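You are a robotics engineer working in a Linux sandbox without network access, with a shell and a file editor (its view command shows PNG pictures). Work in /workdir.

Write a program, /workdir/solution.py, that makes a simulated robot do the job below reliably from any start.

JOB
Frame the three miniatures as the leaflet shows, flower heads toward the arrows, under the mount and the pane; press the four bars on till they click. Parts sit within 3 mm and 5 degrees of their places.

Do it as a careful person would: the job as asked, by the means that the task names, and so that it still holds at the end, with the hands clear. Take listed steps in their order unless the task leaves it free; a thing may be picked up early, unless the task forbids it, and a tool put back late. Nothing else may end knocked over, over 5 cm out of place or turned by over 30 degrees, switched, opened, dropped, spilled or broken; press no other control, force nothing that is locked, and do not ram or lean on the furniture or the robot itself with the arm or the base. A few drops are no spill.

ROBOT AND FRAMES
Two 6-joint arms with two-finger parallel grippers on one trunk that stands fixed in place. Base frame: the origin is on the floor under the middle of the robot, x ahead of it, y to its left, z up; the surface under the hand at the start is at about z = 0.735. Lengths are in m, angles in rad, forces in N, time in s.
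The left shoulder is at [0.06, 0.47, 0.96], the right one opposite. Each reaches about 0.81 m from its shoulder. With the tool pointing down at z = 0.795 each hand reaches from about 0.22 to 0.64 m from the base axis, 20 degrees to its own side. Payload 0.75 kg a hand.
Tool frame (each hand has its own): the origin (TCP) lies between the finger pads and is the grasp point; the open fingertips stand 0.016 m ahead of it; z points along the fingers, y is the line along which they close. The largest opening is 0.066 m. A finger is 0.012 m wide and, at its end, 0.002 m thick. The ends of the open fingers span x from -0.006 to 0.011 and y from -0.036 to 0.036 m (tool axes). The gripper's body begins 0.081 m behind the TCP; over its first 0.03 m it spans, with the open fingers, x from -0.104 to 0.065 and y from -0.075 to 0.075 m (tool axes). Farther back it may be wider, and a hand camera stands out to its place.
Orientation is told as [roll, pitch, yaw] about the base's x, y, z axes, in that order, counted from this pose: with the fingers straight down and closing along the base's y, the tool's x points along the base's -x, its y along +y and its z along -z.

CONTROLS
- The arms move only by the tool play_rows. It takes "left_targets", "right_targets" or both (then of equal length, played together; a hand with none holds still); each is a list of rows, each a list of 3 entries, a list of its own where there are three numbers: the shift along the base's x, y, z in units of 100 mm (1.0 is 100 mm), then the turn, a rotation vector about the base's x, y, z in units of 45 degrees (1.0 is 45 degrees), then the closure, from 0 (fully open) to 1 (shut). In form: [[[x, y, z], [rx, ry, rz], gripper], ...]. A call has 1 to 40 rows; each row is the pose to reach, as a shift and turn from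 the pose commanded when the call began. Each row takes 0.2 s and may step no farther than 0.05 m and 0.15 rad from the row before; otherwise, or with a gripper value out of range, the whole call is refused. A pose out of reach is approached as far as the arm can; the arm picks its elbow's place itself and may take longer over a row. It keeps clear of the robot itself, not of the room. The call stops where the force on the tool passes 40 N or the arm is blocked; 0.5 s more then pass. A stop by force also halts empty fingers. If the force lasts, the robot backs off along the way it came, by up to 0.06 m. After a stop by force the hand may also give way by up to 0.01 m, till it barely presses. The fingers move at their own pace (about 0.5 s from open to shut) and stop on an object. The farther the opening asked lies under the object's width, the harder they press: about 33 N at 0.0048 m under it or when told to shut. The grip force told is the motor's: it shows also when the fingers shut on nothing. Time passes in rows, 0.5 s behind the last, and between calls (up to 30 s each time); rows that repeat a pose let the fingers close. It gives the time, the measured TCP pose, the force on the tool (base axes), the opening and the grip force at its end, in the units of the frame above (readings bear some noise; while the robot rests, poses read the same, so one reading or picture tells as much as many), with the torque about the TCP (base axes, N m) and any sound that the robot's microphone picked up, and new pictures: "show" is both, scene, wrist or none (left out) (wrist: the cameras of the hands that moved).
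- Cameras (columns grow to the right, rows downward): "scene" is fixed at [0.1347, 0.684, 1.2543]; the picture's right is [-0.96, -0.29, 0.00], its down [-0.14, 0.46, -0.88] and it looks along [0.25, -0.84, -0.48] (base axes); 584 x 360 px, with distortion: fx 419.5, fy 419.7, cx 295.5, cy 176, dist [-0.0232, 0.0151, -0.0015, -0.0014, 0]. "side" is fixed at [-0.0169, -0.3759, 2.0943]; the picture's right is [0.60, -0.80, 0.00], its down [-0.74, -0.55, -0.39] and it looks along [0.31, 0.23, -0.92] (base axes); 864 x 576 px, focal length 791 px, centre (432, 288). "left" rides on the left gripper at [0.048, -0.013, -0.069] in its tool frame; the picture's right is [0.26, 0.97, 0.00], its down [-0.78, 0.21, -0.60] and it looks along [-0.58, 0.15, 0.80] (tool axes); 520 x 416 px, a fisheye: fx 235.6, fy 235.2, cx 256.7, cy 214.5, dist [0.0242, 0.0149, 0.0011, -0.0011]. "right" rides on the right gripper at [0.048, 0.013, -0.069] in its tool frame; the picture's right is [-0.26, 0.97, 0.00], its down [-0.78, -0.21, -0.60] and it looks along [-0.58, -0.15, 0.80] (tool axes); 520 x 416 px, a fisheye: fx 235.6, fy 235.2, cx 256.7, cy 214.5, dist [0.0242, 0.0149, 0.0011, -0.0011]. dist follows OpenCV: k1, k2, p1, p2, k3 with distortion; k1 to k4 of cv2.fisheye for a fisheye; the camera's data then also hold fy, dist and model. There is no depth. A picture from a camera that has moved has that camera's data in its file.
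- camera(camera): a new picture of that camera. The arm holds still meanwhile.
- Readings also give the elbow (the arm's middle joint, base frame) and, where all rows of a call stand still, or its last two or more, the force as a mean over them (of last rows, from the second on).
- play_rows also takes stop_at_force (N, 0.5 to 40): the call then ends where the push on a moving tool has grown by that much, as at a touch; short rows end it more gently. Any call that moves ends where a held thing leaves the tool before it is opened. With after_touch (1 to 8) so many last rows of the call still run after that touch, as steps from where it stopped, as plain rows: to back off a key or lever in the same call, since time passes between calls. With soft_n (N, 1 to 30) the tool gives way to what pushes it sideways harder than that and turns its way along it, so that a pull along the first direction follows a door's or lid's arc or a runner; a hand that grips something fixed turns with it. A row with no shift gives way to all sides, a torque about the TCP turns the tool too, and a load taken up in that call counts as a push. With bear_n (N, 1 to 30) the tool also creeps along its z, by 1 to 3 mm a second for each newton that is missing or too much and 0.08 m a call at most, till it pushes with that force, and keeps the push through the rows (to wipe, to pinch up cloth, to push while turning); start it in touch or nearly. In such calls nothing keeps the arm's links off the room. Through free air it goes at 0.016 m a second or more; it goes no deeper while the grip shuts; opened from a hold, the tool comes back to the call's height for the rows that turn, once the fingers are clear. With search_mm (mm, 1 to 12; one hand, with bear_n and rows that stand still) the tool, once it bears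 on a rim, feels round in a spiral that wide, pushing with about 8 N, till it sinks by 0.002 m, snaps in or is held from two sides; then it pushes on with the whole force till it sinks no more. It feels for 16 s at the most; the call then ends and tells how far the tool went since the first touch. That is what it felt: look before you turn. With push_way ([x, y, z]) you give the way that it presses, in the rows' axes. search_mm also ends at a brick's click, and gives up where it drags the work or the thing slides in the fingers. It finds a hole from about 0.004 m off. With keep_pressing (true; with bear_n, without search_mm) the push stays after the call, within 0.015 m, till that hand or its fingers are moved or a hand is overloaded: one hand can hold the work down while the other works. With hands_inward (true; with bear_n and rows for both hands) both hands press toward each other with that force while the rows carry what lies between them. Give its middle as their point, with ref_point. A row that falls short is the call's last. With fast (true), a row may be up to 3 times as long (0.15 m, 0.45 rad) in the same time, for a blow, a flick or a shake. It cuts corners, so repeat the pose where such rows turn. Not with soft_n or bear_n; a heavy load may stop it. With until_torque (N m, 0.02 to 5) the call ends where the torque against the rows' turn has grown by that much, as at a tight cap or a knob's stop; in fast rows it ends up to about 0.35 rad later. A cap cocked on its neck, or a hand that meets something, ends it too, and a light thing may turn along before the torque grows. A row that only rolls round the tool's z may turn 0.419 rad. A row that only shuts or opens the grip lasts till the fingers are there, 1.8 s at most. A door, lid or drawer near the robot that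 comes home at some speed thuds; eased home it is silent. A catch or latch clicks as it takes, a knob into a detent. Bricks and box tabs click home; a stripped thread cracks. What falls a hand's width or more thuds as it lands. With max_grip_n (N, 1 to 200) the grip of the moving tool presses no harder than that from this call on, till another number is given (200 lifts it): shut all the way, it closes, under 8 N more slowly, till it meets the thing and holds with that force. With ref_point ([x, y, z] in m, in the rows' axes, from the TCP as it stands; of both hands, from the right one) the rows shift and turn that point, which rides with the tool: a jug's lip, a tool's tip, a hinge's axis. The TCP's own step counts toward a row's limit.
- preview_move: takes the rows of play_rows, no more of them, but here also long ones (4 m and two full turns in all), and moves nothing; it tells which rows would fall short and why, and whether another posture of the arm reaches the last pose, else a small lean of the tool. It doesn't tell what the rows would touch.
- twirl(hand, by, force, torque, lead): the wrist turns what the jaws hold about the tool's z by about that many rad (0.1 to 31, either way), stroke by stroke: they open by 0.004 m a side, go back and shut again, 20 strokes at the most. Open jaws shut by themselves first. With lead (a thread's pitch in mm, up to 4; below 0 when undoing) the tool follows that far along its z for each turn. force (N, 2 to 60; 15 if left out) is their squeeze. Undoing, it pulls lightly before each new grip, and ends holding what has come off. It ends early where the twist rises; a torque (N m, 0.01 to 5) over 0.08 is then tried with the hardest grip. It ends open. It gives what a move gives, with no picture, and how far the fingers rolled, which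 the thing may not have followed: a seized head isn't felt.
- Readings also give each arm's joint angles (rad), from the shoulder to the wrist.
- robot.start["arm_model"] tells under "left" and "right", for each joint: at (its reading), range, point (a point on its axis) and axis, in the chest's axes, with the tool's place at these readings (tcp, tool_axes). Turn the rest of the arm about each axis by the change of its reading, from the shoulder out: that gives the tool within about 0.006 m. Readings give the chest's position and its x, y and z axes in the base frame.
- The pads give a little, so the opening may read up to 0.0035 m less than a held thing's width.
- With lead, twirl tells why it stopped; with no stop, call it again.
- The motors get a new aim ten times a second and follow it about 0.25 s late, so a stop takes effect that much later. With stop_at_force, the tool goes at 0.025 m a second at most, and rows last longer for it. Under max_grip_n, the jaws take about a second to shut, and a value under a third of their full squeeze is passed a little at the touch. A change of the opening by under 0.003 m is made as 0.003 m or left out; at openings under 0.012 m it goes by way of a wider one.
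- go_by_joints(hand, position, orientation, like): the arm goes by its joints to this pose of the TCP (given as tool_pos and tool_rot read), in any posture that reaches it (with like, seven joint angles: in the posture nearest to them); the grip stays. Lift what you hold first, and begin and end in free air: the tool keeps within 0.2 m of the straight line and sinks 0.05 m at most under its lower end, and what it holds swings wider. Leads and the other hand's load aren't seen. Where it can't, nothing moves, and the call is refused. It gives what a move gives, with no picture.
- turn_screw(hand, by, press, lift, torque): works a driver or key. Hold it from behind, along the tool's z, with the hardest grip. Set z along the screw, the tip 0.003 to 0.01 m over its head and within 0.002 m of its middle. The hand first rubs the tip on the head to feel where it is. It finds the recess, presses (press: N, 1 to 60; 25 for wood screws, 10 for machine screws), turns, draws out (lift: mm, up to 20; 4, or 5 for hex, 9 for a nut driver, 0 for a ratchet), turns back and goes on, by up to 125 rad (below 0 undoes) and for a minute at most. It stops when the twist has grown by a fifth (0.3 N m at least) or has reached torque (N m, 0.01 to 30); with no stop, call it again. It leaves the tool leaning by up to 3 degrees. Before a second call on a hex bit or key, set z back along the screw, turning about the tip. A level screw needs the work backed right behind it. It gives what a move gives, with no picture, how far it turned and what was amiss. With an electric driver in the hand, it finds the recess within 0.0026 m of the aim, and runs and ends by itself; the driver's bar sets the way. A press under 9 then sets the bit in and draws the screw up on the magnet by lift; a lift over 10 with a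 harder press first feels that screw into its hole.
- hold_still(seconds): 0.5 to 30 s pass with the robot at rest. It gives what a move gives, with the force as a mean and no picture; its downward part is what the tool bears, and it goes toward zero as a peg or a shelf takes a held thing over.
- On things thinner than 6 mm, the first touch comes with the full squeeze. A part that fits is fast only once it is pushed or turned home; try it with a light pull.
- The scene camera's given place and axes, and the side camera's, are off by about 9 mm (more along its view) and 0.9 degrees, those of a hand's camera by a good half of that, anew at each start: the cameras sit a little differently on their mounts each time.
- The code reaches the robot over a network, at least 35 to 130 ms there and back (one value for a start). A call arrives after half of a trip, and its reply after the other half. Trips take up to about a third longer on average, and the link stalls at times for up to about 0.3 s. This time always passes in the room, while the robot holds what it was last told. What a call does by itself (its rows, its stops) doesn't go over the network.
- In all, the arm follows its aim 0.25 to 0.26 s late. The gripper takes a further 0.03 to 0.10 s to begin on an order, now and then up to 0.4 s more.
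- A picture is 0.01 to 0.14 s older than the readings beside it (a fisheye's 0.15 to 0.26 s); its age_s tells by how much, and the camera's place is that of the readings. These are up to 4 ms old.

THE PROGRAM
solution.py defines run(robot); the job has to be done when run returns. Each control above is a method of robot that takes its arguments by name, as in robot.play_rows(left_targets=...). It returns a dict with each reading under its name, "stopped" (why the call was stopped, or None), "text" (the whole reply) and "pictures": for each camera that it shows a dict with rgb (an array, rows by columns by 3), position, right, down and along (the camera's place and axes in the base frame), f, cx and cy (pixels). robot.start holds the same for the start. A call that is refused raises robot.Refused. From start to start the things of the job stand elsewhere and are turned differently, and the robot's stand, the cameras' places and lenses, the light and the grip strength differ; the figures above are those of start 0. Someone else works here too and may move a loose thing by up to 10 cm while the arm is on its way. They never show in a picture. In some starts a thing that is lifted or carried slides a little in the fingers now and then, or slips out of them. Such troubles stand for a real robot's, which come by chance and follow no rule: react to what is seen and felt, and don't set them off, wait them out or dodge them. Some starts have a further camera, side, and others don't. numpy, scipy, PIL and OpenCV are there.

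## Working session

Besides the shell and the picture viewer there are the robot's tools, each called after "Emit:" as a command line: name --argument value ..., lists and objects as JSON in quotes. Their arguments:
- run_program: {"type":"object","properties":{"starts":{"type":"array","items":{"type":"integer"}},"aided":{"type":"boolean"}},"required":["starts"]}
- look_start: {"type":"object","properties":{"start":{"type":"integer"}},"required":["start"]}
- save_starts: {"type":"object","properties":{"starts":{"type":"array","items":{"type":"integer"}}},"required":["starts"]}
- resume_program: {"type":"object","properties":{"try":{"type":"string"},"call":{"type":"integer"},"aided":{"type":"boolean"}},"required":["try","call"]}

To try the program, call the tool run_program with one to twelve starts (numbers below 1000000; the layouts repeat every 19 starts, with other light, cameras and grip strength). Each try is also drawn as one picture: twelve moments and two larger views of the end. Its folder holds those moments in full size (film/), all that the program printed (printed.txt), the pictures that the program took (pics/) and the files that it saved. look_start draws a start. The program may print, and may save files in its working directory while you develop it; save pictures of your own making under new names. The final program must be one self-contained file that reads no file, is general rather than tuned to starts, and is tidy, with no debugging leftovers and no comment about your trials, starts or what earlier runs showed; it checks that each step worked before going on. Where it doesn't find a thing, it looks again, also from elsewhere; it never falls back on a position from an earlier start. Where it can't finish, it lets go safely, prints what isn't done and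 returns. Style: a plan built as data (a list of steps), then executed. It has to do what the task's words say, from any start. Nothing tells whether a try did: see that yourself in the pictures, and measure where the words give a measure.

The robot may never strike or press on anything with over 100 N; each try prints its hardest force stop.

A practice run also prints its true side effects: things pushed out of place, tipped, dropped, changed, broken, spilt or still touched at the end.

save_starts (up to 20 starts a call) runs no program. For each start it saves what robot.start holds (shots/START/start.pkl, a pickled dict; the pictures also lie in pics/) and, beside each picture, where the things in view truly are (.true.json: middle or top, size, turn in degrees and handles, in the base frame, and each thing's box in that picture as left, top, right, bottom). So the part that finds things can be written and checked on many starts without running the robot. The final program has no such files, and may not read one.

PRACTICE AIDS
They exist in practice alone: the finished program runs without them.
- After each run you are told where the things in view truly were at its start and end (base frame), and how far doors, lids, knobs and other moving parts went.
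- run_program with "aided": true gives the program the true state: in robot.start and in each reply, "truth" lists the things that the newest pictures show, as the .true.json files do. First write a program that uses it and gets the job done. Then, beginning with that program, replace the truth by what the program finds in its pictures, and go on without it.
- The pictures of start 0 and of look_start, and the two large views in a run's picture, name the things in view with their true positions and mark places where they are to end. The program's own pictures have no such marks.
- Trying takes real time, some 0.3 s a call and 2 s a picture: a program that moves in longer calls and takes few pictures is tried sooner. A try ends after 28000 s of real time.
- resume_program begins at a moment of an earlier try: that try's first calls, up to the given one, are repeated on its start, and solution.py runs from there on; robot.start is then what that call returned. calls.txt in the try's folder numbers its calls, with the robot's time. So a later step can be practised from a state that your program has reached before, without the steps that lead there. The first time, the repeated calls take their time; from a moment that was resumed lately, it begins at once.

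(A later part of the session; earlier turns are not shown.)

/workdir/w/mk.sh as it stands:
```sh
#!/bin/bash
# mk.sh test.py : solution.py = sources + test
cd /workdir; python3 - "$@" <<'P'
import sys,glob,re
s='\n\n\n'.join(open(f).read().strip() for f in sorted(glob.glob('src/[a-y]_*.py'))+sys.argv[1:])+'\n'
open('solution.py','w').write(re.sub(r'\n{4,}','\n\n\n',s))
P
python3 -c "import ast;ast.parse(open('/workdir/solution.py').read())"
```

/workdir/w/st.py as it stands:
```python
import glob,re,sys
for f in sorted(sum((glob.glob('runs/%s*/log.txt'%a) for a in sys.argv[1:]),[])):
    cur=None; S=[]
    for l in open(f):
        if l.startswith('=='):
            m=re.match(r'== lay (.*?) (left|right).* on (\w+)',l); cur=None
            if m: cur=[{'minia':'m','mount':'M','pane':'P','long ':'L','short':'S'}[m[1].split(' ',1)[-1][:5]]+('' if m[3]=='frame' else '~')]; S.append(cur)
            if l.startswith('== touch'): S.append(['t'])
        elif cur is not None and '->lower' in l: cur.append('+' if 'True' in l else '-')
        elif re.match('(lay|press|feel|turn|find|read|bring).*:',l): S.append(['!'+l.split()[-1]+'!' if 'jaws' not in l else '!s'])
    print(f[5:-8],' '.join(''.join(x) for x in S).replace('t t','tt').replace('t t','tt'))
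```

Emit:
run_program --starts '[233,234,236,237,238,239,243,246,249,253]'

```text
start 233: the program ran to its end; ended at 703 s after 634 calls; force stops 0; side effects: none; picture: runs/038_start233/film.png
truly, at the start (base frame, m): triple picture frame middle [0.412, -0.073, 0.751], turned -91.0 degrees; pink cosmos miniature middle [0.31, 0.134, 0.749], turned -94.0 degrees; purple agapanthus miniature middle [0.322, 0.293, 0.749], turned -94.0 degrees; yellow daisy miniature middle [0.316, 0.213, 0.749], turned -94.0 degrees; green window mount middle [0.401, 0.207, 0.75], turned -94.0 degrees; clear pane middle [0.491, 0.2, 0.75], turned -94.0 degrees; long frame bar middle [0.244, -0.378, 0.741], turned 89.0 degrees; long frame bar middle [0.425, -0.37, 0.747], turned -90.0 degrees; short frame bar middle [0.532, -0.37, 0.745], turned -172.0 degrees; short frame bar middle [0.364, -0.287, 0.747], turned -81.0 degrees; board for pictures middle [0.401, 0.207, 0.742], turned -94.0 degrees; leaflet middle [0.615, -0.081, 0.882], turned -89.0 degrees; board for frame bars middle [0.4, -0.37, 0.738], turned -90.0 degrees
truly, at the end (base frame, m): triple picture frame middle [0.414, -0.071, 0.751], turned -92.0 degrees; pink cosmos miniature middle [0.416, -0.011, 0.752], turned -92.0 degrees; purple agapanthus miniature middle [0.413, -0.07, 0.752], turned -92.0 degrees; yellow daisy miniature middle [0.413, -0.131, 0.752], turned -92.0 degrees; green window mount middle [0.414, -0.071, 0.756], turned -91.0 degrees; clear pane middle [0.413, -0.071, 0.758], turned -92.0 degrees; long frame bar middle [0.451, -0.072, 0.767], turned -92.0 degrees; long frame bar middle [0.377, -0.07, 0.767], turned -91.0 degrees; short frame bar middle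 [0.411, -0.173, 0.767], turned -92.0 degrees; short frame bar middle [0.416, 0.031, 0.767], turned 88.0 degrees; board for frame bars middle [0.4, -0.37, 0.738], turned -90.0 degrees; board for pictures middle [0.401, 0.207, 0.742], turned -94.0 degrees
lay the first short bar in: the first short bar is not where it was
Done.
robot time 703 real 1119 cpu 138 looks 192

start 234: the program ran to its end; ended at 936 s after 817 calls; force stops 0; side effects: none; picture: runs/038_start234/film.png
truly, at the start (base frame, m): triple picture frame middle [0.501, -0.076, 0.751], turned -96.0 degrees; pink cosmos miniature middle [0.428, 0.127, 0.749], turned -86.0 degrees; purple agapanthus miniature middle [0.416, 0.287, 0.749], turned -86.0 degrees; yellow daisy miniature middle [0.422, 0.207, 0.749], turned -86.0 degrees; green window mount middle [0.507, 0.213, 0.75], turned -86.0 degrees; clear pane middle [0.597, 0.22, 0.75], turned -86.0 degrees; long frame bar middle [0.604, -0.431, 0.747], turned -127.0 degrees; long frame bar middle [0.508, -0.378, 0.747], turned -92.0 degrees; short frame bar middle [0.403, -0.395, 0.747], turned -131.0 degrees; short frame bar middle [0.604, -0.156, 0.741], turned 101.0 degrees; board for pictures middle [0.507, 0.213, 0.742], turned -86.0 degrees; board for frame bars middle [0.484, -0.377, 0.738], turned -92.0 degrees; leaflet middle [0.722, -0.085, 0.882], turned -90.0 degrees
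truly, at the end (base frame, m): triple picture frame middle [0.503, -0.073, 0.751], turned -95.0 degrees; pink cosmos miniature middle [0.508, -0.013, 0.752], turned -95.0 degrees; purple agapanthus miniature middle [0.503, -0.073, 0.752], turned -95.0 degrees; yellow daisy miniature middle [0.498, -0.132, 0.752], turned -95.0 degrees; green window mount middle [0.503, -0.072, 0.756], turned -95.0 degrees; clear pane middle [0.502, -0.073, 0.758], turned -95.0 degrees; long frame bar middle [0.54, -0.076, 0.767], turned -95.0 degrees; long frame bar middle [0.466, -0.07, 0.767], turned 85.0 degrees; short frame bar middle [0.512, 0.029, 0.767], turned -95.0 degrees; short frame bar middle [0.494, -0.175, 0.767], turned 86.0 degrees; board for frame bars middle [0.484, -0.377, 0.738], turned -92.0 degrees; board for pictures middle [0.507, 0.213, 0.742], turned -86.0 degrees
lay the mount in: the mount slipped out of the left hand
Done.
robot time 936 real 1474 cpu 195 looks 252

start 236: the program ran to its end; ended at 781 s after 663 calls; force stops 0; side effects: none; picture: runs/038_start236/film.png
truly, at the start (base frame, m): triple picture frame middle [0.395, 0.066, 0.751], turned -88.0 degrees; pink cosmos miniature middle [0.308, 0.275, 0.749], turned -85.0 degrees; purple agapanthus miniature middle [0.293, 0.435, 0.749], turned -85.0 degrees; yellow daisy miniature middle [0.301, 0.355, 0.749], turned -85.0 degrees; green window mount middle [0.385, 0.363, 0.75], turned -85.0 degrees; clear pane middle [0.475, 0.371, 0.75], turned -85.0 degrees; long frame bar middle [0.248, -0.218, 0.741], turned 92.0 degrees; long frame bar middle [0.425, -0.22, 0.747], turned -90.0 degrees; short frame bar middle [0.48, -0.104, 0.747], turned -123.0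 degrees; short frame bar middle [0.498, -0.198, 0.747], turned 100.0 degrees; board for pictures middle [0.385, 0.363, 0.742], turned -85.0 degrees; leaflet middle [0.622, 0.065, 0.882], turned -90.0 degrees; board for frame bars middle [0.4, -0.22, 0.738], turned -90.0 degrees
truly, at the end (base frame, m): triple picture frame middle [0.396, 0.065, 0.751], turned -87.0 degrees; pink cosmos miniature middle [0.392, 0.125, 0.752], turned -87.0 degrees; purple agapanthus miniature middle [0.395, 0.065, 0.752], turned -87.0 degrees; yellow daisy miniature middle [0.398, 0.005, 0.752], turned -88.0 degrees; green window mount middle [0.396, 0.064, 0.756], turned 92.0 degrees; clear pane middle [0.395, 0.065, 0.758], turned 93.0 degrees; long frame bar middle [0.359, 0.063, 0.767], turned -87.0 degrees; long frame bar middle [0.433, 0.066, 0.767], turned -87.0 degrees; short frame bar middle [0.4, -0.037, 0.767], turned -88.0 degrees; short frame bar middle [0.391, 0.167, 0.767], turned -87.0 degrees; board for pictures middle [0.385, 0.363, 0.742], turned -85.0 degrees; board for frame bars middle [0.4, -0.22, 0.738], turned -90.0 degrees
lay the first long bar in: the right hand stopped: it could not reach its goal
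lay the first long bar in: the right hand stopped: it could not reach its goal
lay the first long bar in: the right hand stopped: it could not reach its goal
lay the first long bar in: the right hand stopped: it could not reach its goal
lay the first long bar in: the right hand stopped: it could not reach its goal
Done.
robot time 781 real 1226 cpu 168 looks 194

start 237: the program ran to its end; ended at 1154 s after 923 calls; force stops 0; side effects: none; picture: runs/038_start237/film.png
truly, at the start (base frame, m): triple picture frame middle [0.344, 0.055, 0.751], turned -98.0 degrees; pink cosmos miniature middle [0.253, 0.272, 0.749], turned -90.0 degrees; purple agapanthus miniature middle [0.253, 0.432, 0.749], turned -90.0 degrees; yellow daisy miniature middle [0.253, 0.352, 0.749], turned -90.0 degrees; green window mount middle [0.338, 0.352, 0.75], turned -90.0 degrees; clear pane middle [0.428, 0.352, 0.75], turned -90.0 degrees; long frame bar middle [0.422, -0.224, 0.747], turned -86.0 degrees; long frame bar middle [0.362, -0.228, 0.747], turned -86.0 degrees; short frame bar middle [0.461, 0.045, 0.741], turned 67.0 degrees; short frame bar middle [0.225, -0.227, 0.747], turned 125.0 degrees; leaflet middle [0.57, 0.058, 0.882], turned -90.0 degrees; board for pictures middle [0.338, 0.352, 0.742], turned -90.0 degrees; board for frame bars middle [0.337, -0.23, 0.738], turned -86.0 degrees; leaflet middle [0.574, -0.165, 1.417], turned -90.0 degrees
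truly, at the end (base frame, m): triple picture frame middle [0.345, 0.054, 0.751], turned -98.0 degrees; pink cosmos miniature middle [0.353, 0.114, 0.752], turned -98.0 degrees; purple agapanthus miniature middle [0.344, 0.054, 0.752], turned -98.0 degrees; yellow daisy miniature middle [0.336, -0.006, 0.752], turned -98.0 degrees; green window mount middle [0.344, 0.054, 0.756], turned -98.0 degrees; clear pane middle [0.345, 0.054, 0.758], turned -97.0 degrees; long frame bar middle [0.381, 0.049, 0.767], turned 82.0 degrees; long frame bar middle [0.308, 0.059, 0.767], turned 82.0 degrees; short frame bar middle [0.358, 0.155, 0.767], turned 83.0 degrees; short frame bar middle [0.331, -0.047, 0.767], turned 82.0 degrees; board for pictures middle [0.338, 0.352, 0.742], turned -90.0 degrees; board for frame bars middle [0.337, -0.23, 0.738], turned -86.0 degrees
lay the pink miniature in: the pink miniature is not where it was
lay the mount in: the mount lies otherwise than it seemed from afar
lay the mount in: the mount is not where it was
lay the pane in: the pane slipped out of the left hand
lay the pane in: the pane slipped out of the left hand
lay the first short bar in: the right hand stopped: it could not reach its goal
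Done.
robot time 1154 real 1689 cpu 268 looks 266

start 238: the program ran to its end; ended at 904 s after 710 calls; force stops 0; side effects: none; picture: runs/038_start238/film.png
truly, at the start (base frame, m): triple picture frame middle [0.361, 0.064, 0.751], turned -94.0 degrees; pink cosmos miniature middle [0.23, 0.281, 0.749], turned -96.0 degrees; purple agapanthus miniature middle [0.247, 0.44, 0.749], turned -96.0 degrees; yellow daisy miniature middle [0.239, 0.36, 0.749], turned -96.0 degrees; green window mount middle [0.323, 0.352, 0.75], turned -96.0 degrees; clear pane middle [0.413, 0.342, 0.75], turned -96.0 degrees; long frame bar middle [0.519, -0.287, 0.745], turned -63.0 degrees; long frame bar middle [0.373, -0.238, 0.747], turned -88.0 degrees; short frame bar middle [0.459, 0.014, 0.741], turned -16.0 degrees; short frame bar middle [0.322, -0.175, 0.747], turned -33.0 degrees; board for pictures middle [0.323, 0.352, 0.742], turned -96.0 degrees; leaflet middle [0.559, 0.083, 0.882], turned -90.0 degrees; board for frame bars middle [0.349, -0.239, 0.738], turned -88.0 degrees
truly, at the end (base frame, m): triple picture frame middle [0.365, 0.061, 0.751], turned -94.0 degrees; pink cosmos miniature middle [0.369, 0.121, 0.752], turned -94.0 degrees; purple agapanthus miniature middle [0.364, 0.061, 0.752], turned -94.0 degrees; yellow daisy miniature middle [0.361, 0.0, 0.752], turned -94.0 degrees; green window mount middle [0.364, 0.061, 0.756], turned -94.0 degrees; clear pane middle [0.365, 0.061, 0.758], turned -94.0 degrees; long frame bar middle [0.328, 0.063, 0.767], turned 86.0 degrees; long frame bar middle [0.402, 0.058, 0.767], turned 86.0 degrees; short frame bar middle [0.373, 0.162, 0.767], turned 86.0 degrees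; short frame bar middle [0.358, -0.041, 0.767], turned -94.0 degrees; board for pictures middle [0.323, 0.352, 0.742], turned -96.0 degrees; board for frame bars middle [0.349, -0.239, 0.738], turned -88.0 degrees
Done.
robot time 904 real 1512 cpu 276 looks 227

start 239: the program ran to its end; ended at 841 s after 780 calls; force stops 0; side effects: none; picture: runs/038_start239/film.png
truly, at the start (base frame, m): triple picture frame middle [0.491, -0.13, 0.751], turned -107.0 degrees; pink cosmos miniature middle [0.425, 0.075, 0.749], turned -89.0 degrees; purple agapanthus miniature middle [0.422, 0.235, 0.749], turned -89.0 degrees; yellow daisy miniature middle [0.424, 0.155, 0.749], turned -89.0 degrees; green window mount middle [0.509, 0.156, 0.75], turned -89.0 degrees; clear pane middle [0.599, 0.158, 0.75], turned -89.0 degrees; long frame bar middle [0.54, -0.487, 0.747], turned 90.0 degrees; long frame bar middle [0.503, -0.422, 0.747], turned -93.0 degrees; short frame bar middle [0.442, -0.491, 0.747], turned -137.0 degrees; short frame bar middle [0.36, -0.315, 0.747], turned -126.0 degrees; board for pictures middle [0.509, 0.156, 0.742], turned -89.0 degrees; board for frame bars middle [0.478, -0.421, 0.738], turned -93.0 degrees; leaflet middle [0.716, -0.11, 0.882], turned -90.0 degrees
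truly, at the end (base frame, m): triple picture frame middle [0.493, -0.128, 0.751], turned -107.0 degrees; pink cosmos miniature middle [0.509, -0.071, 0.752], turned -107.0 degrees; purple agapanthus miniature middle [0.493, -0.128, 0.752], turned -107.0 degrees; yellow daisy miniature middle [0.475, -0.186, 0.752], turned -107.0 degrees; green window mount middle [0.492, -0.128, 0.756], turned -107.0 degrees; clear pane middle [0.492, -0.129, 0.758], turned -107.0 degrees; long frame bar middle [0.528, -0.139, 0.767], turned -107.0 degrees; long frame bar middle [0.457, -0.118, 0.767], turned -107.0 degrees; short frame bar middle [0.522, -0.031, 0.767], turned 73.0 degrees; short frame bar middle [0.463, -0.226, 0.767], turned -107.0 degrees; board for frame bars middle [0.478, -0.421, 0.738], turned -93.0 degrees; board for pictures middle [0.509, 0.156, 0.742], turned -89.0 degrees
lay the first short bar in: the first short bar slid in the jaws
Done.
robot time 841 real 1296 cpu 156 looks 251

start 243: the program ran to its end; ended at 651 s after 580 calls; force stops 0; side effects: none; picture: runs/038_start243/film.png
truly, at the start (base frame, m): triple picture frame middle [0.405, 0.017, 0.751], turned -76.0 degrees; pink cosmos miniature middle [0.282, 0.234, 0.749], turned -93.0 degrees; purple agapanthus miniature middle [0.291, 0.394, 0.749], turned -93.0 degrees; yellow daisy miniature middle [0.287, 0.314, 0.749], turned -93.0 degrees; green window mount middle [0.372, 0.31, 0.75], turned -93.0 degrees; clear pane middle [0.462, 0.305, 0.75], turned -93.0 degrees; long frame bar middle [0.253, -0.257, 0.745], turned -74.0 degrees; long frame bar middle [0.425, -0.264, 0.747], turned -90.0 degrees; short frame bar middle [0.235, 0.038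, 0.741], turned -165.0 degrees; short frame bar middle [0.502, -0.358, 0.747], turned -95.0 degrees; board for pictures middle [0.372, 0.31, 0.742], turned -93.0 degrees; leaflet middle [0.609, -0.007, 0.882], turned -90.0 degrees; board for frame bars middle [0.4, -0.264, 0.738], turned -90.0 degrees
truly, at the end (base frame, m): triple picture frame middle [0.406, 0.018, 0.751], turned -75.0 degrees; pink cosmos miniature middle [0.39, 0.077, 0.752], turned -75.0 degrees; purple agapanthus miniature middle [0.406, 0.019, 0.752], turned -75.0 degrees; yellow daisy miniature middle [0.421, -0.039, 0.752], turned -75.0 degrees; green window mount middle [0.405, 0.018, 0.756], turned 105.0 degrees; clear pane middle [0.405, 0.019, 0.758], turned 105.0 degrees; long frame bar middle [0.37, 0.009, 0.767], turned -75.0 degrees; long frame bar middle [0.442, 0.028, 0.767], turned 105.0 degrees; short frame bar middle [0.38, 0.117, 0.767], turned -75.0 degrees; short frame bar middle [0.432, -0.08, 0.767], turned 105.0 degrees; board for pictures middle [0.372, 0.31, 0.742], turned -93.0 degrees; board for frame bars middle [0.4, -0.264, 0.738], turned -90.0 degrees
lay the first short bar in: the left hand stopped: it could not reach its goal
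Done.
robot time 651 real 1087 cpu 155 looks 177

start 246: the program ran to its end; ended at 740 s after 661 calls; force stops 0; side effects: none; picture: runs/038_start246/film.png
truly, at the start (base frame, m): triple picture frame middle [0.484, 0.025, 0.751], turned -88.0 degrees; pink cosmos miniature middle [0.334, 0.225, 0.749], turned -91.0 degrees; purple agapanthus miniature middle [0.338, 0.385, 0.749], turned -91.0 degrees; yellow daisy miniature middle [0.336, 0.305, 0.749], turned -91.0 degrees; green window mount middle [0.421, 0.303, 0.75], turned -91.0 degrees; clear pane middle [0.511, 0.301, 0.75], turned -91.0 degrees; long frame bar middle [0.577, -0.309, 0.747], turned -53.0 degrees; long frame bar middle [0.462, -0.248, 0.747], turned -89.0 degrees; short frame bar middle [0.341, 0.051, 0.741], turned 168.0 degrees; short frame bar middle [0.397, -0.349, 0.747], turned 85.0 degrees; board for pictures middle [0.421, 0.303, 0.742], turned -91.0 degrees; leaflet middle [0.662, 0.019, 0.882], turned -91.0 degrees; board for frame bars middle [0.437, -0.249, 0.738], turned -89.0 degrees
truly, at the end (base frame, m): triple picture frame middle [0.482, 0.026, 0.751], turned -88.0 degrees; pink cosmos miniature middle [0.479, 0.087, 0.752], turned -88.0 degrees; purple agapanthus miniature middle [0.482, 0.026, 0.752], turned -88.0 degrees; yellow daisy miniature middle [0.485, -0.034, 0.752], turned -87.0 degrees; green window mount middle [0.483, 0.026, 0.756], turned -88.0 degrees; clear pane middle [0.481, 0.027, 0.758], turned -88.0 degrees; long frame bar middle [0.519, 0.028, 0.767], turned 92.0 degrees; long frame bar middle [0.445, 0.024, 0.767], turned -88.0 degrees; short frame bar middle [0.478, 0.128, 0.767], turned 92.0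 degrees; short frame bar middle [0.486, -0.076, 0.767], turned 91.0 degrees; board for pictures middle [0.421, 0.303, 0.742], turned -91.0 degrees; board for frame bars middle [0.437, -0.249, 0.738], turned -89.0 degrees
Done.
robot time 740 real 1234 cpu 166 looks 200

start 249: the program ran to its end; ended at 869 s after 845 calls; force stops 0; side effects: none; picture: runs/038_start249/film.png
truly, at the start (base frame, m): triple picture frame middle [0.416, -0.122, 0.751], turned -86.0 degrees; pink cosmos miniature middle [0.306, 0.08, 0.749], turned -89.0 degrees; purple agapanthus miniature middle [0.302, 0.24, 0.749], turned -89.0 degrees; yellow daisy miniature middle [0.304, 0.16, 0.749], turned -89.0 degrees; green window mount middle [0.389, 0.162, 0.75], turned -89.0 degrees; clear pane middle [0.479, 0.164, 0.75], turned -89.0 degrees; long frame bar middle [0.553, -0.5, 0.746], turned -129.0 degrees; long frame bar middle [0.425, -0.438, 0.747], turned -93.0 degrees; short frame bar middle [0.289, -0.076, 0.741], turned -170.0 degrees; short frame bar middle [0.323, -0.3, 0.747], turned 102.0 degrees; leaflet middle [0.616, -0.132, 0.882], turned -91.0 degrees; board for frame bars middle [0.4, -0.437, 0.738], turned -93.0 degrees; board for pictures middle [0.389, 0.162, 0.742], turned -89.0 degrees
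truly, at the end (base frame, m): triple picture frame middle [0.419, -0.118, 0.751], turned -85.0 degrees; pink cosmos miniature middle [0.413, -0.059, 0.752], turned -85.0 degrees; purple agapanthus miniature middle [0.419, -0.119, 0.752], turned -85.0 degrees; yellow daisy miniature middle [0.424, -0.178, 0.752], turned -85.0 degrees; green window mount middle [0.418, -0.117, 0.756], turned -85.0 degrees; clear pane middle [0.419, -0.119, 0.758], turned -85.0 degrees; long frame bar middle [0.456, -0.115, 0.767], turned -85.0 degrees; long frame bar middle [0.382, -0.121, 0.767], turned -85.0 degrees; short frame bar middle [0.428, -0.219, 0.767], turned -85.0 degrees; short frame bar middle [0.41, -0.016, 0.767], turned -85.0 degrees; board for frame bars middle [0.4, -0.437, 0.738], turned -93.0 degrees; board for pictures middle [0.389, 0.162, 0.742], turned -89.0 degrees
lay the purple miniature in: the purple miniature slipped out of the left hand
lay the second short bar in: the second short bar slid in the jaws
lay the second short bar in: the second short bar slid in the jaws
lay the second short bar in: the second short bar slid in the jaws
Done.
robot time 869 real 1376 cpu 146 looks 241

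start 253: the program ran to its end; ended at 849 s after 773 calls; force stops 0; side effects: none; picture: runs/038_start253/film.png
truly, at the start (base frame, m): triple picture frame middle [0.501, -0.076, 0.751], turned -96.0 degrees; pink cosmos miniature middle [0.428, 0.127, 0.749], turned -86.0 degrees; purple agapanthus miniature middle [0.416, 0.287, 0.749], turned -86.0 degrees; yellow daisy miniature middle [0.422, 0.207, 0.749], turned -86.0 degrees; green window mount middle [0.507, 0.213, 0.75], turned -86.0 degrees; clear pane middle [0.597, 0.219, 0.75], turned -86.0 degrees; long frame bar middle [0.604, -0.431, 0.747], turned -127.0 degrees; long frame bar middle [0.508, -0.378, 0.747], turned -92.0 degrees; short frame bar middle [0.403, -0.395, 0.747], turned -131.0 degrees; short frame bar middle [0.604, -0.156, 0.741], turned 101.0 degrees; board for pictures middle [0.507, 0.213, 0.742], turned -86.0 degrees; board for frame bars middle [0.483, -0.378, 0.738], turned -92.0 degrees; leaflet middle [0.722, -0.085, 0.882], turned -90.0 degrees
truly, at the end (base frame, m): triple picture frame middle [0.502, -0.075, 0.751], turned -95.0 degrees; pink cosmos miniature middle [0.506, -0.016, 0.752], turned -95.0 degrees; purple agapanthus miniature middle [0.502, -0.075, 0.752], turned -95.0 degrees; yellow daisy miniature middle [0.496, -0.134, 0.752], turned -95.0 degrees; green window mount middle [0.501, -0.074, 0.756], turned -95.0 degrees; clear pane middle [0.502, -0.075, 0.758], turned -95.0 degrees; long frame bar middle [0.539, -0.078, 0.767], turned -95.0 degrees; long frame bar middle [0.465, -0.072, 0.767], turned 85.0 degrees; short frame bar middle [0.51, 0.027, 0.767], turned -95.0 degrees; short frame bar middle [0.493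, -0.176, 0.767], turned 84.0 degrees; board for frame bars middle [0.483, -0.378, 0.738], turned -92.0 degrees; board for pictures middle [0.507, 0.213, 0.742], turned -86.0 degrees
lay the pink miniature in: the pink miniature is not where it was
Done.
robot time 848 real 1290 cpu 147 looks 221
```

```bash
cd /workdir; export OMP_NUM_THREADS=1 OPENBLAS_NUM_THREADS=1; ls; ls src; python3 w/st.py 038 | tail -40; w/mk.sh; wc solution.py; awk 'length>120' solution.py | wc -l
```

```text
pics
runs
shots
solution.py
src
start0
w
a_geom.py
b_shapes.py
c_track.py
d_arm.py
e_scene.py
f_things.py
g_move.py
h_plan.py
i_skills.py
j_job.py
038_start233 m+ m-+ m~+ m+ M-+ P-+ ttt L+ t L+ t !was! S+ t S+ t
038_start234 m~+ m+ m~+ m+ m~+ m+ !hand! M+ P+ ttt L-+ t L+ t S--+ t S~+ S---+ t
038_start236 m+ m+ m+ M+ P+ ttt !goal! !goal! !goal! !goal! !goal! L+ t L+ t S+ t S~+ S+ t
038_start237 m !was! m+ m~+ m+ m~+ m-+ M !afar! !was! M+ P !hand! P !hand! P-+ ttt L+ t L+ t !goal! S-+ t S+ t
038_start238 m~+ m+ m~+ m+ m~+ m+ M+ P+ ttt L+ t L+ t S+ t S~+ S--+ t
038_start239 m-+ m~+ m-+ m~+ m+ M~+ M+ P~+ P+ ttt L+ t L+ t S-- !s S+ t S~+ S+ t
038_start243 m+ m+ m+ M+ P+ ttt L+ t L+ t !goal! S+ t S-+ t
038_start246 m+ m-+ m+ M+ P-+ ttt L+ t L-+ t S---+ t S+ t
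038_start249 m+ !hand! m~ m+ m--+ M-+ P--+ ttt L+ t L+ t S-+ t S !s S- !s S- !s S--+ t
038_start253 m~ !was! m+ m~+ m+ m~+ m+ M+ P+ ttt L+ t L+ t S-+ t S~+ S+ t
  2291  13874 113104 solution.py
0
```

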